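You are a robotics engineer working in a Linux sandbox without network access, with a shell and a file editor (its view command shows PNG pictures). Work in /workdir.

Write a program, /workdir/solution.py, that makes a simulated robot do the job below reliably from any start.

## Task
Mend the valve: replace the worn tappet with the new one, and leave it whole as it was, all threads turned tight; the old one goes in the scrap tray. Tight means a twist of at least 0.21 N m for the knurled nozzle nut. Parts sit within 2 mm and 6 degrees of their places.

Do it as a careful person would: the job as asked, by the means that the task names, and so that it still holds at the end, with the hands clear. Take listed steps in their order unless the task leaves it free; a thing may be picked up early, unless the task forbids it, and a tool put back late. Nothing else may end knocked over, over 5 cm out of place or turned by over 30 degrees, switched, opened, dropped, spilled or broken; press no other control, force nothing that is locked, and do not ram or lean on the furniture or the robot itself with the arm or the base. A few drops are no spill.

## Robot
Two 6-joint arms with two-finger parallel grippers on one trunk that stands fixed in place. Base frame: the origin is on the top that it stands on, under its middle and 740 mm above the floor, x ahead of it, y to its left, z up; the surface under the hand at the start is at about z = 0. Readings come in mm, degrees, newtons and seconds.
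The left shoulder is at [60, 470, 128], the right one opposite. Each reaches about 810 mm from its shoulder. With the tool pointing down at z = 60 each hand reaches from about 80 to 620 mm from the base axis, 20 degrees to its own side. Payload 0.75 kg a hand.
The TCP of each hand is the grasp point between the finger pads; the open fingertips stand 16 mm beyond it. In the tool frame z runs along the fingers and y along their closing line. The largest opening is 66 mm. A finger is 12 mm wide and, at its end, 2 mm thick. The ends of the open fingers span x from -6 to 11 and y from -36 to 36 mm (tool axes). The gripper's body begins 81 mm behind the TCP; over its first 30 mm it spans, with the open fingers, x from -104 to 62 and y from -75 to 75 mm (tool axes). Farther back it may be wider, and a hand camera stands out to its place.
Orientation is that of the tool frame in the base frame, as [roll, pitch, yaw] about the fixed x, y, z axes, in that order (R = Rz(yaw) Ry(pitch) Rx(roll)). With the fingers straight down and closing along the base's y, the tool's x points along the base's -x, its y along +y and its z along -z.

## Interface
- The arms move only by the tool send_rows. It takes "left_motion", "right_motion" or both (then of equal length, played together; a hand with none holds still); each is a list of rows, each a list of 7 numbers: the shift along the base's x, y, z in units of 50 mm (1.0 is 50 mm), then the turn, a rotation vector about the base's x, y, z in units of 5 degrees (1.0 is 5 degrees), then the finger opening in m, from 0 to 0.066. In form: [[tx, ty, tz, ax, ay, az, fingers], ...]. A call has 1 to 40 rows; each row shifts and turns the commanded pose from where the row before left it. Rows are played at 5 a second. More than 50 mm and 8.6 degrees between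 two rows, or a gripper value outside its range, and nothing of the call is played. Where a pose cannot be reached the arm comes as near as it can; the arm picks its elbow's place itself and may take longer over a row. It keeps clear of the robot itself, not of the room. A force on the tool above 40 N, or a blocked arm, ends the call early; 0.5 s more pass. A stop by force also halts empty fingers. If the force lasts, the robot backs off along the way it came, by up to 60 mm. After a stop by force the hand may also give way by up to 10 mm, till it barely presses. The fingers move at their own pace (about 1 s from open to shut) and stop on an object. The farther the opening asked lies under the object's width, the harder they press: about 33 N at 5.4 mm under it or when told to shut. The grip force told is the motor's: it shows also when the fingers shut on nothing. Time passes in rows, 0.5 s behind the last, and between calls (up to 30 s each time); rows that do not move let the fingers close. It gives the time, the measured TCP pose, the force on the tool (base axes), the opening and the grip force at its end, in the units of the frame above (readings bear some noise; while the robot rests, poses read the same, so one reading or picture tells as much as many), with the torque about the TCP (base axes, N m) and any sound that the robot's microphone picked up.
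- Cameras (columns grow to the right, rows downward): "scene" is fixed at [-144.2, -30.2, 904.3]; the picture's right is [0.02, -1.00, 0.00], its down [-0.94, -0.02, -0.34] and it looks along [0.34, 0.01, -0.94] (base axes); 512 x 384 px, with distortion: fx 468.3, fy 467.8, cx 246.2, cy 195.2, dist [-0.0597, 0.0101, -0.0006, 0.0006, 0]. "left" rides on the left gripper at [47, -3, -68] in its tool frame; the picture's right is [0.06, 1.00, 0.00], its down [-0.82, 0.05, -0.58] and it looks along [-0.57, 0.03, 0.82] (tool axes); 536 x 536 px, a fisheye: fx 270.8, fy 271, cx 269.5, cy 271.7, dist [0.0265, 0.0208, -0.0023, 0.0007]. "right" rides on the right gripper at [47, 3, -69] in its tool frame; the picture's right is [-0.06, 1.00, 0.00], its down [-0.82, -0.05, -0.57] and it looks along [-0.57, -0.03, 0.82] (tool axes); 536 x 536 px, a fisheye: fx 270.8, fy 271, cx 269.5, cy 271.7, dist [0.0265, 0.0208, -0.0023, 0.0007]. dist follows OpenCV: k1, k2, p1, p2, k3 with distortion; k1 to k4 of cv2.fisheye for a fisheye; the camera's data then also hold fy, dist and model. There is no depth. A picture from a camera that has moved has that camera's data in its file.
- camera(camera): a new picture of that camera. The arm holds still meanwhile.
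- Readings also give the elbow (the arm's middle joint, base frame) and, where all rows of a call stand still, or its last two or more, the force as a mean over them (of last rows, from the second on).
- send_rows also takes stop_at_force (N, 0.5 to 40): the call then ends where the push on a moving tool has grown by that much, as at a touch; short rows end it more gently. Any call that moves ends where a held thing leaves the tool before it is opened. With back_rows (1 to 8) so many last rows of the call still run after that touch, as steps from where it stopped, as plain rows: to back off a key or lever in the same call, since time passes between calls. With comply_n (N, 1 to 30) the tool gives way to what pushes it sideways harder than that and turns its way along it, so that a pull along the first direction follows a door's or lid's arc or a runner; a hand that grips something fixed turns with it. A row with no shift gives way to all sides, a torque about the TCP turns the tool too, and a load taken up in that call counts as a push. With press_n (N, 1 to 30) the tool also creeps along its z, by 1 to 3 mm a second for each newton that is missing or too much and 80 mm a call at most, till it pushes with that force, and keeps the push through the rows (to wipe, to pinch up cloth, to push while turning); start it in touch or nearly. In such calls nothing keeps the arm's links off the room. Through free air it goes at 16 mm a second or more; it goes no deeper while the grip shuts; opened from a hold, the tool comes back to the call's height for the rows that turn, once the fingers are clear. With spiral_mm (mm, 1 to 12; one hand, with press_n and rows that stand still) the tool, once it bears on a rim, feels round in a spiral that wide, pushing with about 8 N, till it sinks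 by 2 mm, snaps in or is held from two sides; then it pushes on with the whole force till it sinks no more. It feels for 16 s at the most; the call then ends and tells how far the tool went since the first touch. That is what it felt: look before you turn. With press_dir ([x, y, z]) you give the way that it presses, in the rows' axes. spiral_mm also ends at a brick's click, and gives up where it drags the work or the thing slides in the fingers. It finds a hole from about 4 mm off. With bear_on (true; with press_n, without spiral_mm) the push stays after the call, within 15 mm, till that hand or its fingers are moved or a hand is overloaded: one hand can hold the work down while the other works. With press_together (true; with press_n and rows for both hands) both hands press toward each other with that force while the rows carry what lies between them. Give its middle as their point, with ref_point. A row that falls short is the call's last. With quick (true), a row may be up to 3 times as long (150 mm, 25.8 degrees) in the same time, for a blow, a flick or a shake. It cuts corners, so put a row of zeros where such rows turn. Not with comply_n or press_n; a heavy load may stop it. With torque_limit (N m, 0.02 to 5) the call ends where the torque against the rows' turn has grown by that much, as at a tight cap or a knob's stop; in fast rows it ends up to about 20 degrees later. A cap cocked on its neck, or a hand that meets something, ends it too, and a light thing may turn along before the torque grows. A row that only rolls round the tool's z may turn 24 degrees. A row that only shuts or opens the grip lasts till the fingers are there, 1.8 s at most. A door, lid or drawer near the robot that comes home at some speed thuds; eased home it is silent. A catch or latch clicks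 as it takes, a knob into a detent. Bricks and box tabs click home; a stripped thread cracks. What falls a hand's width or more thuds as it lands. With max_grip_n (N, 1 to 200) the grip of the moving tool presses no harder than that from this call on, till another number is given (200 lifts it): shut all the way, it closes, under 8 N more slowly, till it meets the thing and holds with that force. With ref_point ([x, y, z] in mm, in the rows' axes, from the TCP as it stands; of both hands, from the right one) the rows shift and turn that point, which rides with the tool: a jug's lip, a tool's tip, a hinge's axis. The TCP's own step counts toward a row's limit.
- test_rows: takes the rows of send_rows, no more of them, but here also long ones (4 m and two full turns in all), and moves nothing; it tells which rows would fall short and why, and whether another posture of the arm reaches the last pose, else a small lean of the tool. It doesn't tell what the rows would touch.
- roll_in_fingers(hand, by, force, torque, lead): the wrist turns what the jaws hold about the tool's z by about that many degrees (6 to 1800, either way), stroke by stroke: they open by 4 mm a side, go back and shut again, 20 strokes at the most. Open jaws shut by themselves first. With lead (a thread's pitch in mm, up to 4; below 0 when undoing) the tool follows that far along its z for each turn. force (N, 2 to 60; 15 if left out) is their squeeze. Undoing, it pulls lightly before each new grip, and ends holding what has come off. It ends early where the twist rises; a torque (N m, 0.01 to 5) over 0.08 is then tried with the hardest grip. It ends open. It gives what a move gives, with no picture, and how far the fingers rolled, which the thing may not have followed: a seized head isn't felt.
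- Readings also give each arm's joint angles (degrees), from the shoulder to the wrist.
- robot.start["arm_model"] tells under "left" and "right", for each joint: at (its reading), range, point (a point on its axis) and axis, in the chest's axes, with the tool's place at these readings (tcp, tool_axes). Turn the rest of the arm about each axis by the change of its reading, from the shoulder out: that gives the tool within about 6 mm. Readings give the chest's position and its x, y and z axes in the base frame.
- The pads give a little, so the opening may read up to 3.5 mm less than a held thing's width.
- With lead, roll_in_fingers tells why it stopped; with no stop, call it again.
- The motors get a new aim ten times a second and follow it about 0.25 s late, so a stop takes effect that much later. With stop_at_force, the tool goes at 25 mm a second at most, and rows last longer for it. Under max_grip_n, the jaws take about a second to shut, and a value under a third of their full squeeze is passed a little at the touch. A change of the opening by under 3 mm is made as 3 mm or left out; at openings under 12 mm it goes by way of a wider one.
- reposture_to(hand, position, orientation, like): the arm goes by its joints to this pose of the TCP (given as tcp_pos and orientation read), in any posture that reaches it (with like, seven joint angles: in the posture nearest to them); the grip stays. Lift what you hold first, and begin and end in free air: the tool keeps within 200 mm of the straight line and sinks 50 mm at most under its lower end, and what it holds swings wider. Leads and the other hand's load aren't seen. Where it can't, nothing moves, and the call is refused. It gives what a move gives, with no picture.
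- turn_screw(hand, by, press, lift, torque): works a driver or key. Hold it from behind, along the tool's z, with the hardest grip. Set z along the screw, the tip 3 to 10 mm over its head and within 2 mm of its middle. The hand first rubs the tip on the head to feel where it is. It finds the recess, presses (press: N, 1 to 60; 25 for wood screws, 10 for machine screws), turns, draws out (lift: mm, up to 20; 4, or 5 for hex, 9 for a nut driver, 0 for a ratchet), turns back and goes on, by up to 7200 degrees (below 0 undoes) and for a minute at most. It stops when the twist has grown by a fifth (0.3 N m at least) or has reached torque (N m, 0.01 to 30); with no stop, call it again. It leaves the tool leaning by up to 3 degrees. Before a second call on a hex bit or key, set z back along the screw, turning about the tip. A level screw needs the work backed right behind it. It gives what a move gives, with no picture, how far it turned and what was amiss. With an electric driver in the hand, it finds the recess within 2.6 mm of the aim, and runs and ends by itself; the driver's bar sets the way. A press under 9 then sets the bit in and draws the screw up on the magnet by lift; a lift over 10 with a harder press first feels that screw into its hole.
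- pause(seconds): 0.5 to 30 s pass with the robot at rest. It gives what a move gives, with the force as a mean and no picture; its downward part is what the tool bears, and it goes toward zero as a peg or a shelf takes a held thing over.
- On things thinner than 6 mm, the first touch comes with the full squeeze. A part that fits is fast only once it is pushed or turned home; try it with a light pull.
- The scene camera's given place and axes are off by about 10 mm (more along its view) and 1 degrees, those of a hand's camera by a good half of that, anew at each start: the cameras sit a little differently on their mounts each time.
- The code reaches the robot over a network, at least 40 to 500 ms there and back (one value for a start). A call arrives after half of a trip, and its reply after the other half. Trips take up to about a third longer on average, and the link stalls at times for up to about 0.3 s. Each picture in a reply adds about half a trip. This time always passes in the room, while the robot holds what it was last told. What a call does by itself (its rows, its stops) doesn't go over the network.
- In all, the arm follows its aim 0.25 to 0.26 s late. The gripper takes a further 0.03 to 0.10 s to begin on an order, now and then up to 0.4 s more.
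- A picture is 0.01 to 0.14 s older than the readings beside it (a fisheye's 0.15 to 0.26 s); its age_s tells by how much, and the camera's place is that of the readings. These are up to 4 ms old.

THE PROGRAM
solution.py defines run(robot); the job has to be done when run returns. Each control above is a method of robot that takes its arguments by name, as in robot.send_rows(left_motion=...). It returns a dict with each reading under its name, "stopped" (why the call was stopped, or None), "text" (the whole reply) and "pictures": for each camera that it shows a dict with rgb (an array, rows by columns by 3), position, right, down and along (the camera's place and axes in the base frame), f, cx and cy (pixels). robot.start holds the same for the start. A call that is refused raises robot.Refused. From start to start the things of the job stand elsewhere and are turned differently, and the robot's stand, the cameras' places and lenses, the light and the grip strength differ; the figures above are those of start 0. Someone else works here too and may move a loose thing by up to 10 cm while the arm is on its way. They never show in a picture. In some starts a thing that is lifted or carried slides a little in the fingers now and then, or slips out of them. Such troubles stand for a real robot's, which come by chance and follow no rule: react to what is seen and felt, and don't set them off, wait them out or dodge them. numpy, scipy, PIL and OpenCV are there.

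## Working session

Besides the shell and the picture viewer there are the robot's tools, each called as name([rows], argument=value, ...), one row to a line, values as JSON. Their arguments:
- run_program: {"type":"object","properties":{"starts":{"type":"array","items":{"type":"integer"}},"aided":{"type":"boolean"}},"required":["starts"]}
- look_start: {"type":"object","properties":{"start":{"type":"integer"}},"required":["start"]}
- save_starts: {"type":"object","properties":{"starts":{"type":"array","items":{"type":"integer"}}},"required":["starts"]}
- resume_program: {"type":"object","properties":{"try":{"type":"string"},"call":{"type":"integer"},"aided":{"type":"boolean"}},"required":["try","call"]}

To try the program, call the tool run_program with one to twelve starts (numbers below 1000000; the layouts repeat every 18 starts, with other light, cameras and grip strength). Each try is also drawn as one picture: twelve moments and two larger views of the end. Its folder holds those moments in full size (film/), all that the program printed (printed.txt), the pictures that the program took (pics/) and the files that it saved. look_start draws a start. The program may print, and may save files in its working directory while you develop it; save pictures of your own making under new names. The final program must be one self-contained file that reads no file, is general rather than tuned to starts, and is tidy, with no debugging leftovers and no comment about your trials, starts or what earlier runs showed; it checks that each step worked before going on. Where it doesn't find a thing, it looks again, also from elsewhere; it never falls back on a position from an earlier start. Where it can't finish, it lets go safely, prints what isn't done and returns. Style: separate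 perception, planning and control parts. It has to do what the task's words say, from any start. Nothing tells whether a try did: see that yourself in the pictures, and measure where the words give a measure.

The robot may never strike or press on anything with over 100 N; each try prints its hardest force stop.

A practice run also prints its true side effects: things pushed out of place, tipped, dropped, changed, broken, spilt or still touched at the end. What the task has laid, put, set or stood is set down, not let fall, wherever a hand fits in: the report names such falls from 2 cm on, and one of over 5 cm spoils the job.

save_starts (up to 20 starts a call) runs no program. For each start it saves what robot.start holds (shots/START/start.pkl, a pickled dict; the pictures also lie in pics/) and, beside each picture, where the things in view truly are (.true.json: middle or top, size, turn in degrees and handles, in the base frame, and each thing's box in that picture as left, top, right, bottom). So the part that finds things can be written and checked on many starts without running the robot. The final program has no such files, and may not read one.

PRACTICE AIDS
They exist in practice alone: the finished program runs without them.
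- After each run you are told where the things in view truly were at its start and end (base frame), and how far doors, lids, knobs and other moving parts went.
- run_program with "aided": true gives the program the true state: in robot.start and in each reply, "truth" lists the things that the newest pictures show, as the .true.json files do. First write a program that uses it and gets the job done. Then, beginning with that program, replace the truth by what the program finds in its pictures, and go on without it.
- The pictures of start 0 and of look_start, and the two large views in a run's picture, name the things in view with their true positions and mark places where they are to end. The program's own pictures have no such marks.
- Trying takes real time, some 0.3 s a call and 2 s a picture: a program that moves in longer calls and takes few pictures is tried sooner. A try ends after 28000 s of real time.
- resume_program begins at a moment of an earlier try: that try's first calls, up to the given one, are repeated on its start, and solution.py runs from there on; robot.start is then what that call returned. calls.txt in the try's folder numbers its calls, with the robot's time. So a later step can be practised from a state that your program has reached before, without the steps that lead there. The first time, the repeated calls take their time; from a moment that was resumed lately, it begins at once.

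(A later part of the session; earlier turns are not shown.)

```bash
cd /workdir && ls && ls src dev && wc -l src/* && cat src/a_head.py src/b_perception.py
```

```text
dev
pics
runs
shots
solution.py
src
start0
view
dev:
b.sh
ba0.py
ba1.py
ba2.py
ba3.py
base.py
ctl0.py
ctl1.py
e1.py
e10.py
e11.py
e12.py
e13.py
e14.py
e15.py
e16.py
e17.py
e18.py
e19.py
e2.py
e20.py
e3.py
e4.py
e5.py
e6.py
e7.py
e8.py
e9.py
edge.py
fing.pkl
fing0.py
fing1.py
geo.py
harness.py
kin.py
lib.py
mk.sh
mont.py
ov.py
poses.pkl
stop1.py
t1.py
t10.py
t11.py
t12.py
t13.py
t14.py
t15.py
t16.py
t17.py
t18.py
t19.py
t2.py
t3.py
t4.py
t5.py
t6.py
t7.py
t8.py
t9.py
vis0.py
x0.py

src:
a_head.py
b_perception.py
c_finders.py
d_arm_model.py
e_planning.py
f_control.py
g_job.py
  184 src/a_head.py
  345 src/b_perception.py
  141 src/c_finders.py
   90 src/d_arm_model.py
  118 src/e_planning.py
  239 src/f_control.py
  329 src/g_job.py
 1446 total
"""Replace the worn tappet of the jet valve.

Nut off, cap off, worn tappet into the scrap tray, new tappet in, cap on, nut tight.
Lengths are in mm and angles in degrees. The file has five parts: geometry,
perception, planning, control and the job itself.
"""
import itertools
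from dataclasses import dataclass

import cv2
import numpy as np
from scipy.linalg import block_diag
from scipy.ndimage import map_coordinates, maximum_filter
from scipy.optimize import least_squares
from scipy.spatial.transform import Rotation


class Failure(Exception):
    """A step did not work."""


class Dropped(Failure):
    """The held part has left the fingers."""


# ======================================================================== Geometry

UP = np.array([0.0, 0.0, 1.0])


def turn(vector):
    """Rotation matrix of a rotation vector."""
    return cv2.Rodrigues(np.radians(np.asarray(vector, float)))[0]


def turn_vector(matrix):
    return Rotation.from_matrix(matrix).as_rotvec(degrees=True)


def unit(vector):
    return vector / np.linalg.norm(vector, axis=-1, keepdims=True)


def heading(azimuth):
    """Level unit vector(s) toward an azimuth."""
    a = np.radians(azimuth)
    return np.stack([np.cos(a), np.sin(a), 0 * a], -1)


def azimuth_of(vector):
    return np.degrees(np.arctan2(vector[1], vector[0]))


def swing(a, b):
    """The least rotation that takes direction a to direction b."""
    axis = np.cross(a, b)
    size = np.linalg.norm(axis)
    return turn(axis / max(size, 1e-9) * np.degrees(np.arctan2(size, np.dot(a, b))))


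def pointing(azimuth, lean=0.0):
    """Tool orientation: fingers down, camera looking toward the azimuth, fingers leaning that way."""
    return turn(azimuth * UP) @ turn([0, -lean, 0]) @ np.diag([-1.0, 1.0, -1.0])


def grid(*axes):
    return np.stack(np.meshgrid(*axes, indexing="ij"), -1).reshape(-1, len(axes))


def span(reach, step):
    return np.arange(-reach, reach + step / 2, step)


class Pose:
    """A place p and an orientation R."""

    def __init__(self, p=(0, 0, 0), R=np.eye(3)):
        self.p, self.R = np.array(p, float), np.array(R, float)

    def __matmul__(self, other):
        if isinstance(other, Pose):
            return Pose(self.p + self.R @ other.p, self.R @ other.R)
        return self.p + np.asarray(other, float) @ self.R.T

    def inverse(self):
        return Pose(-self.p @ self.R, self.R.T)

    def shifted(self, shift):
        return Pose(self.p + shift, self.R)

    def nudged(self, change):
        """Shifted by change[:3] and turned about its own place by change[3:]."""
        return Pose(self.p + change[:3], turn(change[3:]) @ self.R)

    def change_from(self, other):
        return np.r_[self.p - other.p, turn_vector(self.R @ other.R.T)]

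    @property
    def axis(self):
        return self.R[:, 2]

    @property
    def tilt(self):
        return np.degrees(np.arccos(np.clip(self.axis[2], -1, 1)))


@dataclass
class Box:
    """A box about its pose, with half its size along each axis, grown all round by a rounding."""
    pose: Pose
    half: np.ndarray
    rounding: float = 0.0

    @classmethod
    def between(cls, frame, low, high):
        return cls(frame @ Pose(np.add(low, high) / 2), np.subtract(high, low) / 2)

    @classmethod
    def around(cls, points, height):
        """The standing box around these points, with x along its longer side."""
        middle, size, angle = cv2.minAreaRect(points[:, :2].astype(np.float32))
        yaw = angle + 90 * (size[1] > size[0])
        return cls(Pose((*middle, height / 2), turn(yaw * UP)), np.array([max(size), min(size), height]) / 2)

    def distance(self, points):
        beyond = np.abs(self.pose.inverse() @ points) - self.half
        return np.linalg.norm(np.maximum(beyond, 0), axis=-1) + np.minimum(beyond.max(-1), 0) - self.rounding


@dataclass(frozen=True)
class Part:
    """A turned part. Its frame stands at the middle of its lower end, z along its axis."""
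    name: str
    sections: tuple  # coaxial cylinders: (radius, from z, to z)
    channel: str     # the picture channel in which it stands out
    colour: tuple    # the range of that channel on it
    grip: tuple      # where it is held: its axis at this x of the tool, the TCP at this z of the part
    seat: float      # height of its lower end in the whole valve

    @property
    def widest(self):
        return max(self.sections)

    @property
    def radius(self):
        return self.widest[0]

    @property
    def length(self):
        return self.sections[-1][2]

    @property
    def opening(self):
        return 2 * self.radius + 15

    def box(self, pose):
        return Box.between(pose, (-self.radius, -self.radius, 0), (self.radius, self.radius, self.length))

    def surface(self):
        rim = heading(np.arange(0, 360, 20))
        return np.concatenate([radius * rim + z * UP for radius, *ends in self.sections for z in ends])


TAPPET_SECTIONS = ((4.0, 0, 28), (7.4, 28, 38), (2.0, 38, 48))
CAP_SECTIONS = ((10.4, 0, 14), (5.25, 14, 23), (4.4, 23, 25.5), (2.5, 25.5, 30))
NUT = Part("nut", ((16.4, 0, 28),), "blue", (0.15, 9), (0, 23), 84)
CAP = Part("cap", CAP_SECTIONS, "brass", (0.45, 9), (2, 19), 94)
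WORN = Part("worn tappet", TAPPET_SECTIONS, "warm", (0.22, 0.7), (2, 47), 66)
NEW = Part("new tappet", TAPPET_SECTIONS, "warm", (0.045, 0.18), (2, 46), 66)
NECK_TOP, COLLAR_TOP, SKIRT_TOP = 94.0, 104.0, 108.0
THREAD_PITCH, THREAD_LENGTH = 1.5, 6.3
TRAY_FLOOR, TRAY_RIM, TRAY_HALF = 4.0, 22.0, (60, 45)
BLOCK_TOP, BLOCK_HALF = 34.0, (46, 24.5)
LEAFLET_LEAN, LEAFLET_HALF = 25.0, (20, 300, 150)

# The valve body in its fixture, as boxes (low corner, high corner) about the valve's axis.
PLATE = ((-42.5, -66, 0), (42.5, 66, 10.3))
FIXTURE_BOXES = (
    ((-18.5, -18.5, 10), (18.5, 18.5, 81)),
    ((-22, -34, 10), (22, -18, 49)),
    ((-22, 18, 10), (22, 34, 49)),
    ((17, -6, 58), (38, 6, 74)),
    ((-6, -41, 22), (6, 41, 36)),
)


# ====================================================================== Perception

LEAST_CONTRAST = {"blue": 0.08, "warm": 0.025, "plate": 0.025, "brass": 0.06, "yellow": 0.1, "dark": 0.08}
EDGE_BLEED = {"plate": -1.2, "yellow": 0.85, "blue": 0.15}  # pixels by which a colour's edge shows outside its place
# Corners of a finger in the tool frame, y counted from its pad.
FINGER = np.array([[-2.2, 0, 16], [7.6, 0, 16], [-25.5, 6.4, -48.5], [7.6, 2, 16],
                   [18.8, 26.7, -40.5], [-19.8, 7.85, -62.5], [-19.8, 7.85, -68.5]])


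def sample(image, uv):
    return map_coordinates(image, [uv[..., 1], uv[..., 0]], order=1, mode="nearest")


def camera_pose(data):
    """The camera's pose as the readings have it."""
    axes = np.transpose([data["right"], data["down"], data["along"]])
    return Pose(data["position"], Rotation.from_matrix(axes).as_matrix())


def table_colour(rgb, expected=None):
    """The table's colour: the dominant hue in the picture's near half, or the one near the expected."""
    pixels = rgb[20:300:3, 60:480:3].reshape(-1, 3).astype(float)
    pixels = pixels[(pixels.sum(1) > 120) & (pixels.max(1) < 250)]
    hues = pixels / pixels.sum(1, keepdims=True)
    hue = np.median(hues, 0) if expected is None else expected / expected.sum()
    colour = expected
    for width in (0.025, 0.015, 0.01):
        near = np.linalg.norm(hues - hue, axis=1) < width
        if near.sum() > 200:
            hue, colour = hues[near].mean(0), pixels[near].mean(0)
    return np.median(pixels, 0) if colour is None else colour


class Picture:
    """A hand camera's picture, with its colours taken relative to the table's."""

    def __init__(self, data, gap, expected_table=None):
        self.data, self.gap = data, gap
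        self.table = table_colour(data["rgb"], expected_table)
        smooth = cv2.GaussianBlur(data["rgb"].astype(np.float32), (0, 0), 0.7)
        r, g, b = cv2.split(smooth / self.table.astype(np.float32))
        self.channels = {
            "dark": -(r + g + b) / 3,
            "blue": b - r,
            "yellow": (r + g) / 2 - b,
            "warm": (r - b) / (r + b + 0.2),  # free of shadows; steel and white read about 0.1
            "brass": (g - b) / (g + b + 0.2) * 2,
            "red": (r - g) / (r + g + 0.2),
        }
        self.channels["plate"] = self.channels["warm"]
        rows, columns = np.indices(r.shape)
        self.outside = np.hypot(columns - data["cx"], rows - data["cy"]) > 1.09 * data["f"]
        self.outside[:5] = self.outside[-5:] = self.outside[:, :5] = self.outside[:, -5:] = True
        self.blind = self.outside
        self.camera = None  # the camera's pose in the base frame, as far as it is known

    def project(self, points, camera):
        local = (points - camera.p) @ camera.R
        off_axis = np.maximum(np.hypot(local[..., 0], local[..., 1]), 1e-9)
        angle = np.arctan2(off_axis, local[..., 2])
        scale = angle * np.polyval([*self.data["dist"][3::-1], 1], np.minimum(angle, 1.3) ** 2) / off_axis
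        focal = [self.data["f"], self.data["fy"]]
        return [self.data["cx"], self.data["cy"]] + focal * local[..., :2] * scale[..., None]

    def shows(self, uv, mask=None):
        mask = self.blind if mask is None else mask
        index = np.clip(np.round(uv).astype(int), 0, np.array(mask.shape[::-1]) - 1)
        return ~mask[index[..., 1], index[..., 0]]

    def blank_out(self, outlines):
        """Mark what lies within these closed outlines, in pixels, as not to be looked at."""
        mask = np.zeros(self.blind.shape, np.uint8)
        for outline in outlines:
            cv2.fillPoly(mask, [np.round(outline).astype(np.int32)], 1)
        self.blind = self.blind | (cv2.dilate(mask, np.ones((7, 7), np.uint8)) > 0)

    def blank_out_part(self, part, held, mount):
        self.blank_out([cv2.convexHull(self.project(held @ part.surface(), mount).astype(np.float32))])

    def blank_out_fingers(self, mount):
        outlines = []
        for side in (1, -1):
            c = (FINGER + [0, self.gap / 2, 0]) * [1, side, 1]
            corners = [c[6] + [0, 0, -30], c[2], c[0], c[1], c[3], c[4] + [8, 0, 0],
                       c[4] + [8, side * 40, 0], c[4] + [-10, side * 60, -50]]
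            outlines.append(np.concatenate([np.linspace(a, b, 8) for a, b in zip(corners, corners[1:])]))
        self.blank_out(self.project(outline, mount) for outline in outlines)


# ------------------------------------------------------------------ model edges

@dataclass
class Edges:
    """Points on a model's edges; the channel's value falls when crossing one outward."""
    points: np.ndarray
    tangents: np.ndarray
    outward: np.ndarray
    channels: np.ndarray

    def __add__(self, other):
        return Edges(*(np.concatenate(pair) for pair in zip(vars(self).values(), vars(other).values())))

    def __getitem__(self, keep):
        return Edges(*(field[keep] for field in vars(self).values()))


def joined(pieces):
    return sum(pieces[1:], pieces[0])


def line_edge(a, b, outward, count, channel, ends=(0.06, 0.94)):
    a, b = np.array(a, float), np.array(b, float)
    points = a + np.linspace(*ends, count)[:, None] * (b - a)
    return Edges(points, np.tile(unit(b - a), (count, 1)), np.tile(np.array(outward, float), (count, 1)),
                 np.full(count, channel))


def arc_edge(radius, z, angles, count, channel, axial=0):
    a = np.linspace(*angles, count)
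    return Edges(radius * heading(a) + z * UP, heading(a + 90), heading(a) + axial * UP, np.full(count, channel))


def cylinder_edges(section, eye, channel, spacing=2.1):
    """The outline of a cylinder about the z axis, as the eye sees it."""
    radius, low, high = section
    facing = azimuth_of(eye)
    half = np.degrees(np.arccos(min(radius / np.hypot(*eye[:2]), 1)))
    near, far = (facing - 0.9 * half, facing + 0.9 * half), (facing + half, facing + 360 - half)
    pieces = []
    for z, end in ((low, -1), (high, 1)):
        angles = far if end * (eye[2] - z) > 0 else near
        count = int(np.radians(angles[1] - angles[0]) * radius / spacing)
        pieces.append(arc_edge(radius, z, angles, count, channel, end))
    for out in heading(facing + np.array([half, -half])) if half > 0 else ():
        pieces.append(line_edge(radius * out + low * UP, radius * out + high * UP, out,
                                int(0.7 * (high - low) / spacing), channel, (0.15, 0.85)))
    return joined(pieces)


def hidden(points, eye, boxes=(), cylinders=()):
    """Which points lie behind one of the boxes or cylinders about the z axis."""
    ray = eye - points
    ray = np.where(np.abs(ray) < 1e-6, 1e-6, ray)
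    spans = [np.sort([(low - points) / ray, (high - points) / ray], axis=0) for low, high in np.array(boxes)]
    for radius, low, high in cylinders:
        a, b = (ray[:, :2] ** 2).sum(1), (points * ray)[:, :2].sum(1)
        root = np.sqrt(np.maximum(b * b - a * ((points[:, :2] ** 2).sum(1) - radius ** 2), 0))
        level = np.sort([(low - points[:, 2]) / ray[:, 2], (high - points[:, 2]) / ray[:, 2]], axis=0)
        spans.append(np.stack([[(-b - root) / a, (-b + root) / a], level], -1))
    result = np.zeros(len(points), bool)
    for enter, leave in spans:
        result |= (enter.max(1) < leave.min(1)) & (leave.min(1) > 0) & (enter.max(1) < 1)
    return result


def finger_edges(picture, eye):
    pieces = []
    for side in (1, -1):
        c = (FINGER + [0, picture.gap / 2, 0]) * [1, side, 1]
        pieces += [line_edge(c[0], c[1], [0, -side, 0.3], 4, "dark", (0.2, 0.8)),
                   line_edge(c[2], c[0], [-0.3, -side, 0], 16, "dark", (0.08, 0.97)),
                   line_edge(c[3], c[4], [1, 0, 1], 12, "dark", (0.05, 0.7)),
                   line_edge(c[5], c[6], [-0.3, -side, 0], 4, "dark", (0, 1))]
    return joined(pieces)


def fixture_edges(eye, nut_on):
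    """Edges of the plate, its label, the jaws, the valve body and, if it is screwed home, the nut."""
    plate_x, plate_y, foot_y, top = 42.5, 65.8, 64.5, 10.2
    label_x, label_y = {1: -28.0, -1: -38.7}, 34.2
    body, body_z, jaw_y, jaw_z = 17.8, 80.4, 19.5, 48.5
    pieces = []
    for s in (1, -1):
        beside = s * eye[0] > plate_x
        x, y, z = (plate_x, foot_y, 0) if beside else (plate_x, plate_y, top)
        pieces.append(line_edge([s * x, -y, z], [s * x, y, z], [s, 0, -3 * beside], 20, "plate"))
        beside = s * eye[1] > plate_y
        x, y, z = (plate_x, foot_y, 0) if beside else (plate_x, plate_y, top)
        pieces.append(line_edge([-x, s * y, z], [x, s * y, z], [0, s, -3 * beside], 14, "plate"))
        pieces.append(line_edge([label_x[s], -label_y, top], [label_x[s], label_y, top], [s, 0, 0], 12, "yellow"))
        pieces.append(line_edge([label_x[1], s * label_y, top], [label_x[-1], s * label_y, top], [0, s, 0], 3,
                                "yellow", (0.25, 0.75)))
        if s * eye[0] < body:
            pieces.append(line_edge([s * body, -body, body_z], [s * body, body, body_z], [s, 0, 0], 8, "dark"))
        if s * eye[1] < body:
            pieces.append(line_edge([-body, s * body, body_z], [body, s * body, body_z], [0, s, 0], 8, "dark"))
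        if s * eye[1] > jaw_y + 5:
            pieces.append(line_edge([-14, s * jaw_y, jaw_z], [14, s * jaw_y, jaw_z], [0, s, 0], 6, "dark"))
        for t in (1, -1):
            if (s * eye[0] > body) != (t * eye[1] > body):
                pieces.append(line_edge([s * body, t * body, 50], [s * body, t * body, body_z], [s, t, 0], 5, "dark"))
    if nut_on:
        pieces.append(cylinder_edges((NUT.radius, NUT.seat + 0.8, NUT.seat + NUT.length), eye, "blue"))
    edges = joined(pieces)
    toward_eye = edges.points + 3 * unit(eye - edges.points) + 1.5 * unit(edges.outward)
    stack = [(NUT.radius, NUT.seat, 112), (6, 112, 124)] if nut_on else [(12, 81, SKIRT_TOP), (6, SKIRT_TOP, 122)]
    return edges[~hidden(toward_eye, eye, FIXTURE_BOXES, stack)]


def part_edges(part, eye):
    """The outline of a part. The new tappet's sides mirror the table, so only its collar's top counts."""
    if part is NEW:
        radius, _, top = part.widest
        edges, sections = arc_edge(radius, top, (0, 350), 36, part.channel), part.sections[2:]
    elif part is CAP:
        edges, sections = cylinder_edges(part.widest, eye, part.channel, 1.3), part.sections
    else:
        sections = part.sections
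        edges = joined([cylinder_edges(section, eye, part.channel, 1.5) for section in sections[:2]])
    just_outside = edges.points + 0.8 * unit(edges.outward)
    edges = edges[~hidden(eye + 2 * (just_outside - eye), eye, (), sections)]
    if part is CAP:
        radius, _, top = part.sections[1]
        border = arc_edge(radius, top, azimuth_of(eye) + np.array([-70, 70]), 10, part.channel)
        border.outward[:] = UP - 0.5 * border.outward
        edges += border
    return edges


# ------------------------------------------------------------------ fitting

@dataclass
class Fit:
    change: np.ndarray      # from the guess to what was found
    covariance: np.ndarray
    matched: int            # edge points found where the model has them
    support: float          # their share of those that should show

    @property
    def sound(self):
        return self.matched > 60 and self.support > 0.55


def image_edges(picture, camera, edges):
    """Where the edges fall in the picture, and their outward normals there."""
    uv = picture.project(edges.points, camera)
    along = unit(picture.project(edges.points + 0.05 * edges.tangents, camera) - uv + 1e-12)
    normals = np.stack([-along[:, 1], along[:, 0]], -1)
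    out = picture.project(edges.points + 0.05 * edges.outward, camera) - uv
    return uv, normals * np.sign((out * normals).sum(1))[:, None]


def strongest_fall(image, uv, normals, reach):
    """Along each normal, the offset of the image's strongest fall within reach, and its size."""
    offsets = span(reach + 2, 0.5)
    across = np.stack([-normals[:, 1], normals[:, 0]], -1)[:, None]
    line = uv[:, None] + offsets[None, :, None] * normals[:, None]
    profile = sum(sample(image, line + k * across) for k in (-1, 0, 1)) / 3
    fall, offsets = profile[:, :-4] - profile[:, 4:], offsets[2:-2]
    weight = np.exp(-0.5 * (offsets / reach) ** 2) * (np.abs(offsets) <= reach)
    k, i = np.arange(len(uv)), np.clip(np.argmax(fall * weight, 1), 2, len(offsets) - 3)
    for _ in range(2):
        i = np.clip(i - 1 + np.argmax([fall[k, i - 1], fall[k, i], fall[k, i + 1]], 0), 2, len(offsets) - 3)
    a, b, c = fall[k, i - 2], fall[k, i], fall[k, i + 2]
    peak = offsets[i] + np.clip(0.5 * (a - c) / np.minimum(a - 2 * b + c, -1e-9), -1, 1)
    return peak, np.where((b >= a) & (b >= c), b, 0)


def best_shift(picture, camera, edges, shifts, width=2.5):
    """The shift of the model at which its edges show best, and how well (0 to 1)."""
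    _, normals = image_edges(picture, camera, edges)
    uv = picture.project(edges.points + shifts[:, None], camera)
    score = np.zeros(uv.shape[:2])
    for name in set(edges.channels):
        mine, image = edges.channels == name, picture.channels[name]
        step = width * normals[mine]
        fall = sample(image, uv[:, mine] - step) - sample(image, uv[:, mine] + step)
        score[:, mine] = np.clip(fall / (3 * LEAST_CONTRAST[name]), -0.3, 1)
    total = (score * picture.shows(uv)).sum(1) / max(len(normals), 1)
    return shifts[total.argmax()], total.max()


def match_edges(picture, camera, edges, reach):
    """The model points that were found, the places where they were, the normals, and how many should show."""
    uv, normals = image_edges(picture, camera, edges)
    shown = picture.shows(uv)
    found = np.zeros(len(uv), bool)
    for name in set(edges.channels):
        mine = edges.channels == name
        offset, fall = strongest_fall(picture.channels[name], uv[mine], normals[mine], reach)
        uv[mine] += (offset - EDGE_BLEED.get(name, 0))[:, None] * normals[mine]
        found[mine] = fall > LEAST_CONTRAST[name]
    found &= shown
    return edges.points[found], uv[found], normals[found], shown.sum()


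def fit_edges(pictures, cameras, model, spread, start=np.zeros(6), reaches=(6, 4, 3, 2, 2)):
    """Fit six numbers, of which cameras(change) gives each camera's pose in the model's frame."""
    change, prior = np.array(start, float), np.diag(1 / np.square(spread))

    def misses(change):
        return np.concatenate([((picture.project(points, camera) - uv) * normals).sum(1) for
                               picture, camera, (points, uv, normals, _) in zip(pictures, cameras(change), matches)])

    for reach in reaches:
        matches = [match_edges(picture, camera, model(picture, camera.p), reach)
                   for picture, camera in zip(pictures, cameras(change))]
        scale = max(0.4, reach / 4)
        for _ in range(3):
            miss = misses(change)
            slope = np.stack([(misses(change + 0.01 * step) - miss) / 0.01 for step in np.eye(6)], 1)
            weighted = slope.T / (4 * (scale ** 2 + miss ** 2))
            information = weighted @ slope + prior
            change -= np.linalg.solve(information, weighted @ miss + prior @ change)
    matched = int((np.abs(misses(change)) < 1).sum())
    return Fit(change, np.linalg.inv(information), matched, matched / max(sum(m[3] for m in matches), 1))


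def fit_mount(pictures, nominal):
    """The camera's true pose on the hand, from the fingers' edges at different openings."""
    shift, _ = best_shift(pictures[0], nominal, finger_edges(pictures[0], None)[::2],
                          grid(span(14, 1), span(12, 1), span(14, 2)))
    fit = fit_edges(pictures, lambda change: [nominal.nudged(change)] * len(pictures), finger_edges,
                    (5, 5, 5, 0.5, 0.5, 0.5), np.r_[-shift, 0, 0, 0])
    return nominal.nudged(fit.change) if fit.support > 0.6 else None


def fit_tool(picture, tool, mount, fixture, nut_on, doubt):
    """The tool's true pose near a guess that is good to about doubt, from the look of the fixture."""
    def cameras(change):
        return [fixture.inverse() @ tool.nudged(change) @ mount]

    camera, = cameras(np.zeros(6))
    shift, _ = best_shift(picture, camera, fixture_edges(camera.p, nut_on),
                          grid(span(doubt, 1.5), span(doubt, 1.5), [0]))
    return fit_edges([picture], cameras, lambda _, eye: fixture_edges(eye, nut_on), (20, 20, 8, 3, 3, 4),
                     np.r_[-fixture.R @ shift, 0, 0, 0], (8, 6, 4, 3, 2, 2) if doubt > 6 else (4, 3, 2, 2))


def fit_part(part, guess, pictures, cameras, spread, search=None):
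    """A part's pose near a guess, and the fit. It is first sought in the last picture at the search shifts."""
    middle = Pose(np.mean(part.widest[1:]) * UP)

    def moved(change):
        return (guess @ middle).nudged(change) @ middle.inverse()

    start = np.zeros(6)
    if search is not None:
        camera = guess.inverse() @ cameras[-1]
        start[:3] = guess.R @ best_shift(pictures[-1], camera, part_edges(part, camera.p), search @ guess.R)[0]
    fit = fit_edges(pictures, lambda change: [moved(change).inverse() @ camera for camera in cameras],
                    lambda _, eye: part_edges(part, eye), spread, start, (5, 3, 2, 2))
    return moved(fit.change), fit
```

```bash
cd /workdir && cat src/c_finders.py
```

```text
# ------------------------------------------------------------------ finding things

class TopView:
    """A picture redrawn as the map of a level plane."""

    def __init__(self, picture, z, centre=(160, 0), reach=(220, 420), step=2.0):
        self.picture, self.step = picture, step
        xs, ys = (middle + span(half, step) for middle, half in zip(centre, reach))
        self.points = grid(xs, ys, [z]).reshape(len(xs), len(ys), 3)
        self.uv = picture.project(self.points, picture.camera)
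        self.shown = picture.shows(self.uv)

    def __getitem__(self, channel):
        return sample(self.picture.channels[channel], self.uv)

    def disc(self, radius):
        size = 2 * int(round(radius / self.step)) + 1
        return cv2.getStructuringElement(cv2.MORPH_ELLIPSE, (size, size))

    def blobs(self, mask, radius, gaps=0):
        """The mask's patches that hold a disc of this radius, as points, the largest first."""
        mask = cv2.morphologyEx((mask & self.shown).astype(np.uint8), cv2.MORPH_CLOSE, self.disc(gaps))
        count, labels = cv2.connectedComponents(cv2.morphologyEx(mask, cv2.MORPH_OPEN, self.disc(radius)))
        return sorted((self.points[labels == k] for k in range(1, count)), key=len, reverse=True)

    def bare(self):
        """Where the bare table shows."""
        return self.shown & (np.abs(self["warm"]) < 0.045) & (self["red"] < 0.05) & (self["dark"] < -0.3)

    def coloured(self, part):
        values = self[part.channel]
        return self.shown & (values > part.colour[0]) & (values < part.colour[1])

    def pale(self):
        """Where paper, white plastic or bright steel shows."""
        return self.shown & (self["warm"] > 0.06) & (self["red"] < 0.2) & (self["dark"] < -0.5)


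def find_fixture(picture, tool, mount):
    """The tool's pose in the fixture's frame, and the fit; sought under every blue thing of the nut's size."""
    picture.camera = tool @ mount
    view = TopView(picture, NUT.seat + NUT.length)
    guesses = []
    for blob in view.blobs(view["blue"] > 0.3, 8, 8)[:8]:
        for yaw in range(0, 360, 8):
            fixture = Pose(blob.mean(0) * [1, 1, 0], turn(yaw * UP))
            camera = fixture.inverse() @ picture.camera
            shift, score = best_shift(picture, camera, fixture_edges(camera.p, True)[::2],
                                      grid(span(18, 3), span(18, 3), [0]), 3.5)
            guesses.append((score, fixture @ Pose(shift)))
    guesses.sort(key=lambda guess: -guess[0])
    fixtures = [fixture @ Pose(R=turn(half * UP)) for _, fixture in guesses[:4] for half in (0, 180)]
    fits = [(fixture, fit_tool(picture, tool, mount, fixture, True, 9)) for fixture in fixtures]
    fits = [(fixture.inverse() @ tool.nudged(fit.change), fit) for fixture, fit in fits if fit.sound]
    return max(fits, key=lambda found: found[1].matched, default=None)


def find_box(pictures, half, height, coloured):
    """The standing box of this size and colour, from the picture that shows it best."""
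    boxes = []
    for picture in pictures:
        view = TopView(picture, height)
        boxes += [Box.around(blob, height) for blob in view.blobs(coloured(view), 10, 8)]
    box = min(boxes, key=lambda box: np.abs(box.half[:2] - half).sum(), default=None)
    return box if box and np.abs(box.half[:2] - half).max() < 7 else None


def find_tray(pictures):
    return find_box(pictures, TRAY_HALF, TRAY_RIM, lambda view: view["red"] > 0.25)


def find_block(pictures):
    """The white block that spare tappets come in."""
    return find_box(pictures, BLOCK_HALF, BLOCK_TOP, TopView.pale)


def find_leaflet(pictures):
    """The standing leaflet, from the line where its paper meets the table."""
    feet = []
    for picture in pictures:
        view = TopView(picture, 0, (330, 0), (220, 420))
        paper = cv2.morphologyEx(view.pale().astype(np.uint8), cv2.MORPH_OPEN, view.disc(6)) > 0
        bare = view.bare()
        feet.append(view.points[4:-6][bare[:-10] & paper[4:-6] & ~paper[3:-7] & paper[10:]])
    feet = np.concatenate(feet)
    best = feet[:0]
    for yaw in span(30, 1):
        depth = feet @ heading(yaw)
        for line in np.arange(110, 500, 2):
            near = np.abs(depth - line) < 4
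            if near.sum() > len(best):
                best, facing = feet[near], yaw
    if len(best) < 90:
        return None
    foot = Pose(best.mean(0), turn(facing * UP) @ turn([0, LEAFLET_LEAN, 0]))
    return Box(foot @ Pose((20, 0, LEAFLET_HALF[2])), np.array(LEAFLET_HALF))


def likely_places(part, picture, centre, reach):
    """Where the part may stand: spots of its colour and size amid bare table, the clearest first."""
    radius, _, top = part.widest
    view = TopView(picture, top, centre[:2], reach, 1.0)
    disc = view.disc(0.8 * radius).astype(np.float32)
    inside = cv2.filter2D(view.coloured(part).astype(np.float32), -1, disc / disc.sum())
    ring = np.round((1.25 * radius + 2) * heading(np.arange(0, 360, 15))[:, :2]).astype(int)
    bare = view.bare()
    around = np.mean([np.roll(bare, shift, (0, 1)) for shift in ring], axis=0)
    score = cv2.GaussianBlur(inside * around * (inside > 0.45), (0, 0), 1.5)
    peaks = (score > 0.27) & (score == maximum_filter(score, int(2 * radius)))
    return view.points[peaks][np.argsort(-score[peaks])] * [1, 1, 0]


def colour_share(part, pose, picture, camera):
    """How much of the top of the part's widest section has its colour, where it shows."""
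    radius, _, top = part.widest
    ring = np.concatenate([share * radius * heading(np.arange(0, 360, 15)) for share in (0.65, 0.8)])
    uv = picture.project(pose @ (ring + top * UP), camera)
    values = sample(picture.channels[part.channel], uv[picture.shows(uv)])
    return np.sum((values > part.colour[0]) & (values < part.colour[1])) / max(len(values), 12)


def shows_part(part, pose, fit, picture, camera):
    """Whether the picture bears out a fit. Much else has the new tappet's colour, so it must show more edge."""
    return (fit.matched >= 12 and fit.support > (0.7 if part is NEW else 0.4)
            and colour_share(part, pose, picture, camera) > 0.5)


def find_upright(part, picture, guess, reach=4):
    """The pose of the part if it stands upright near the guessed place, else None."""
    pose, fit = fit_part(part, Pose(guess), [picture], [picture.camera], (6, 6, 0.7, 0.3, 0.3, 0.1),
                         grid(span(reach, 1), span(reach, 1), [0]))
    return pose if shows_part(part, pose, fit, picture, picture.camera) else None


def find_in_hand(part, picture, mount, guess):
    """The pose of a held part in the tool frame, near the one it had, else None."""
    pose, fit = fit_part(part, guess, [picture], [mount], (2, 0.4, 1.2, 0.4, 1.5, 0.1),
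                         grid(span(6, 1), [0], [0]))
    return pose if shows_part(part, pose, fit, picture, mount) else None
```

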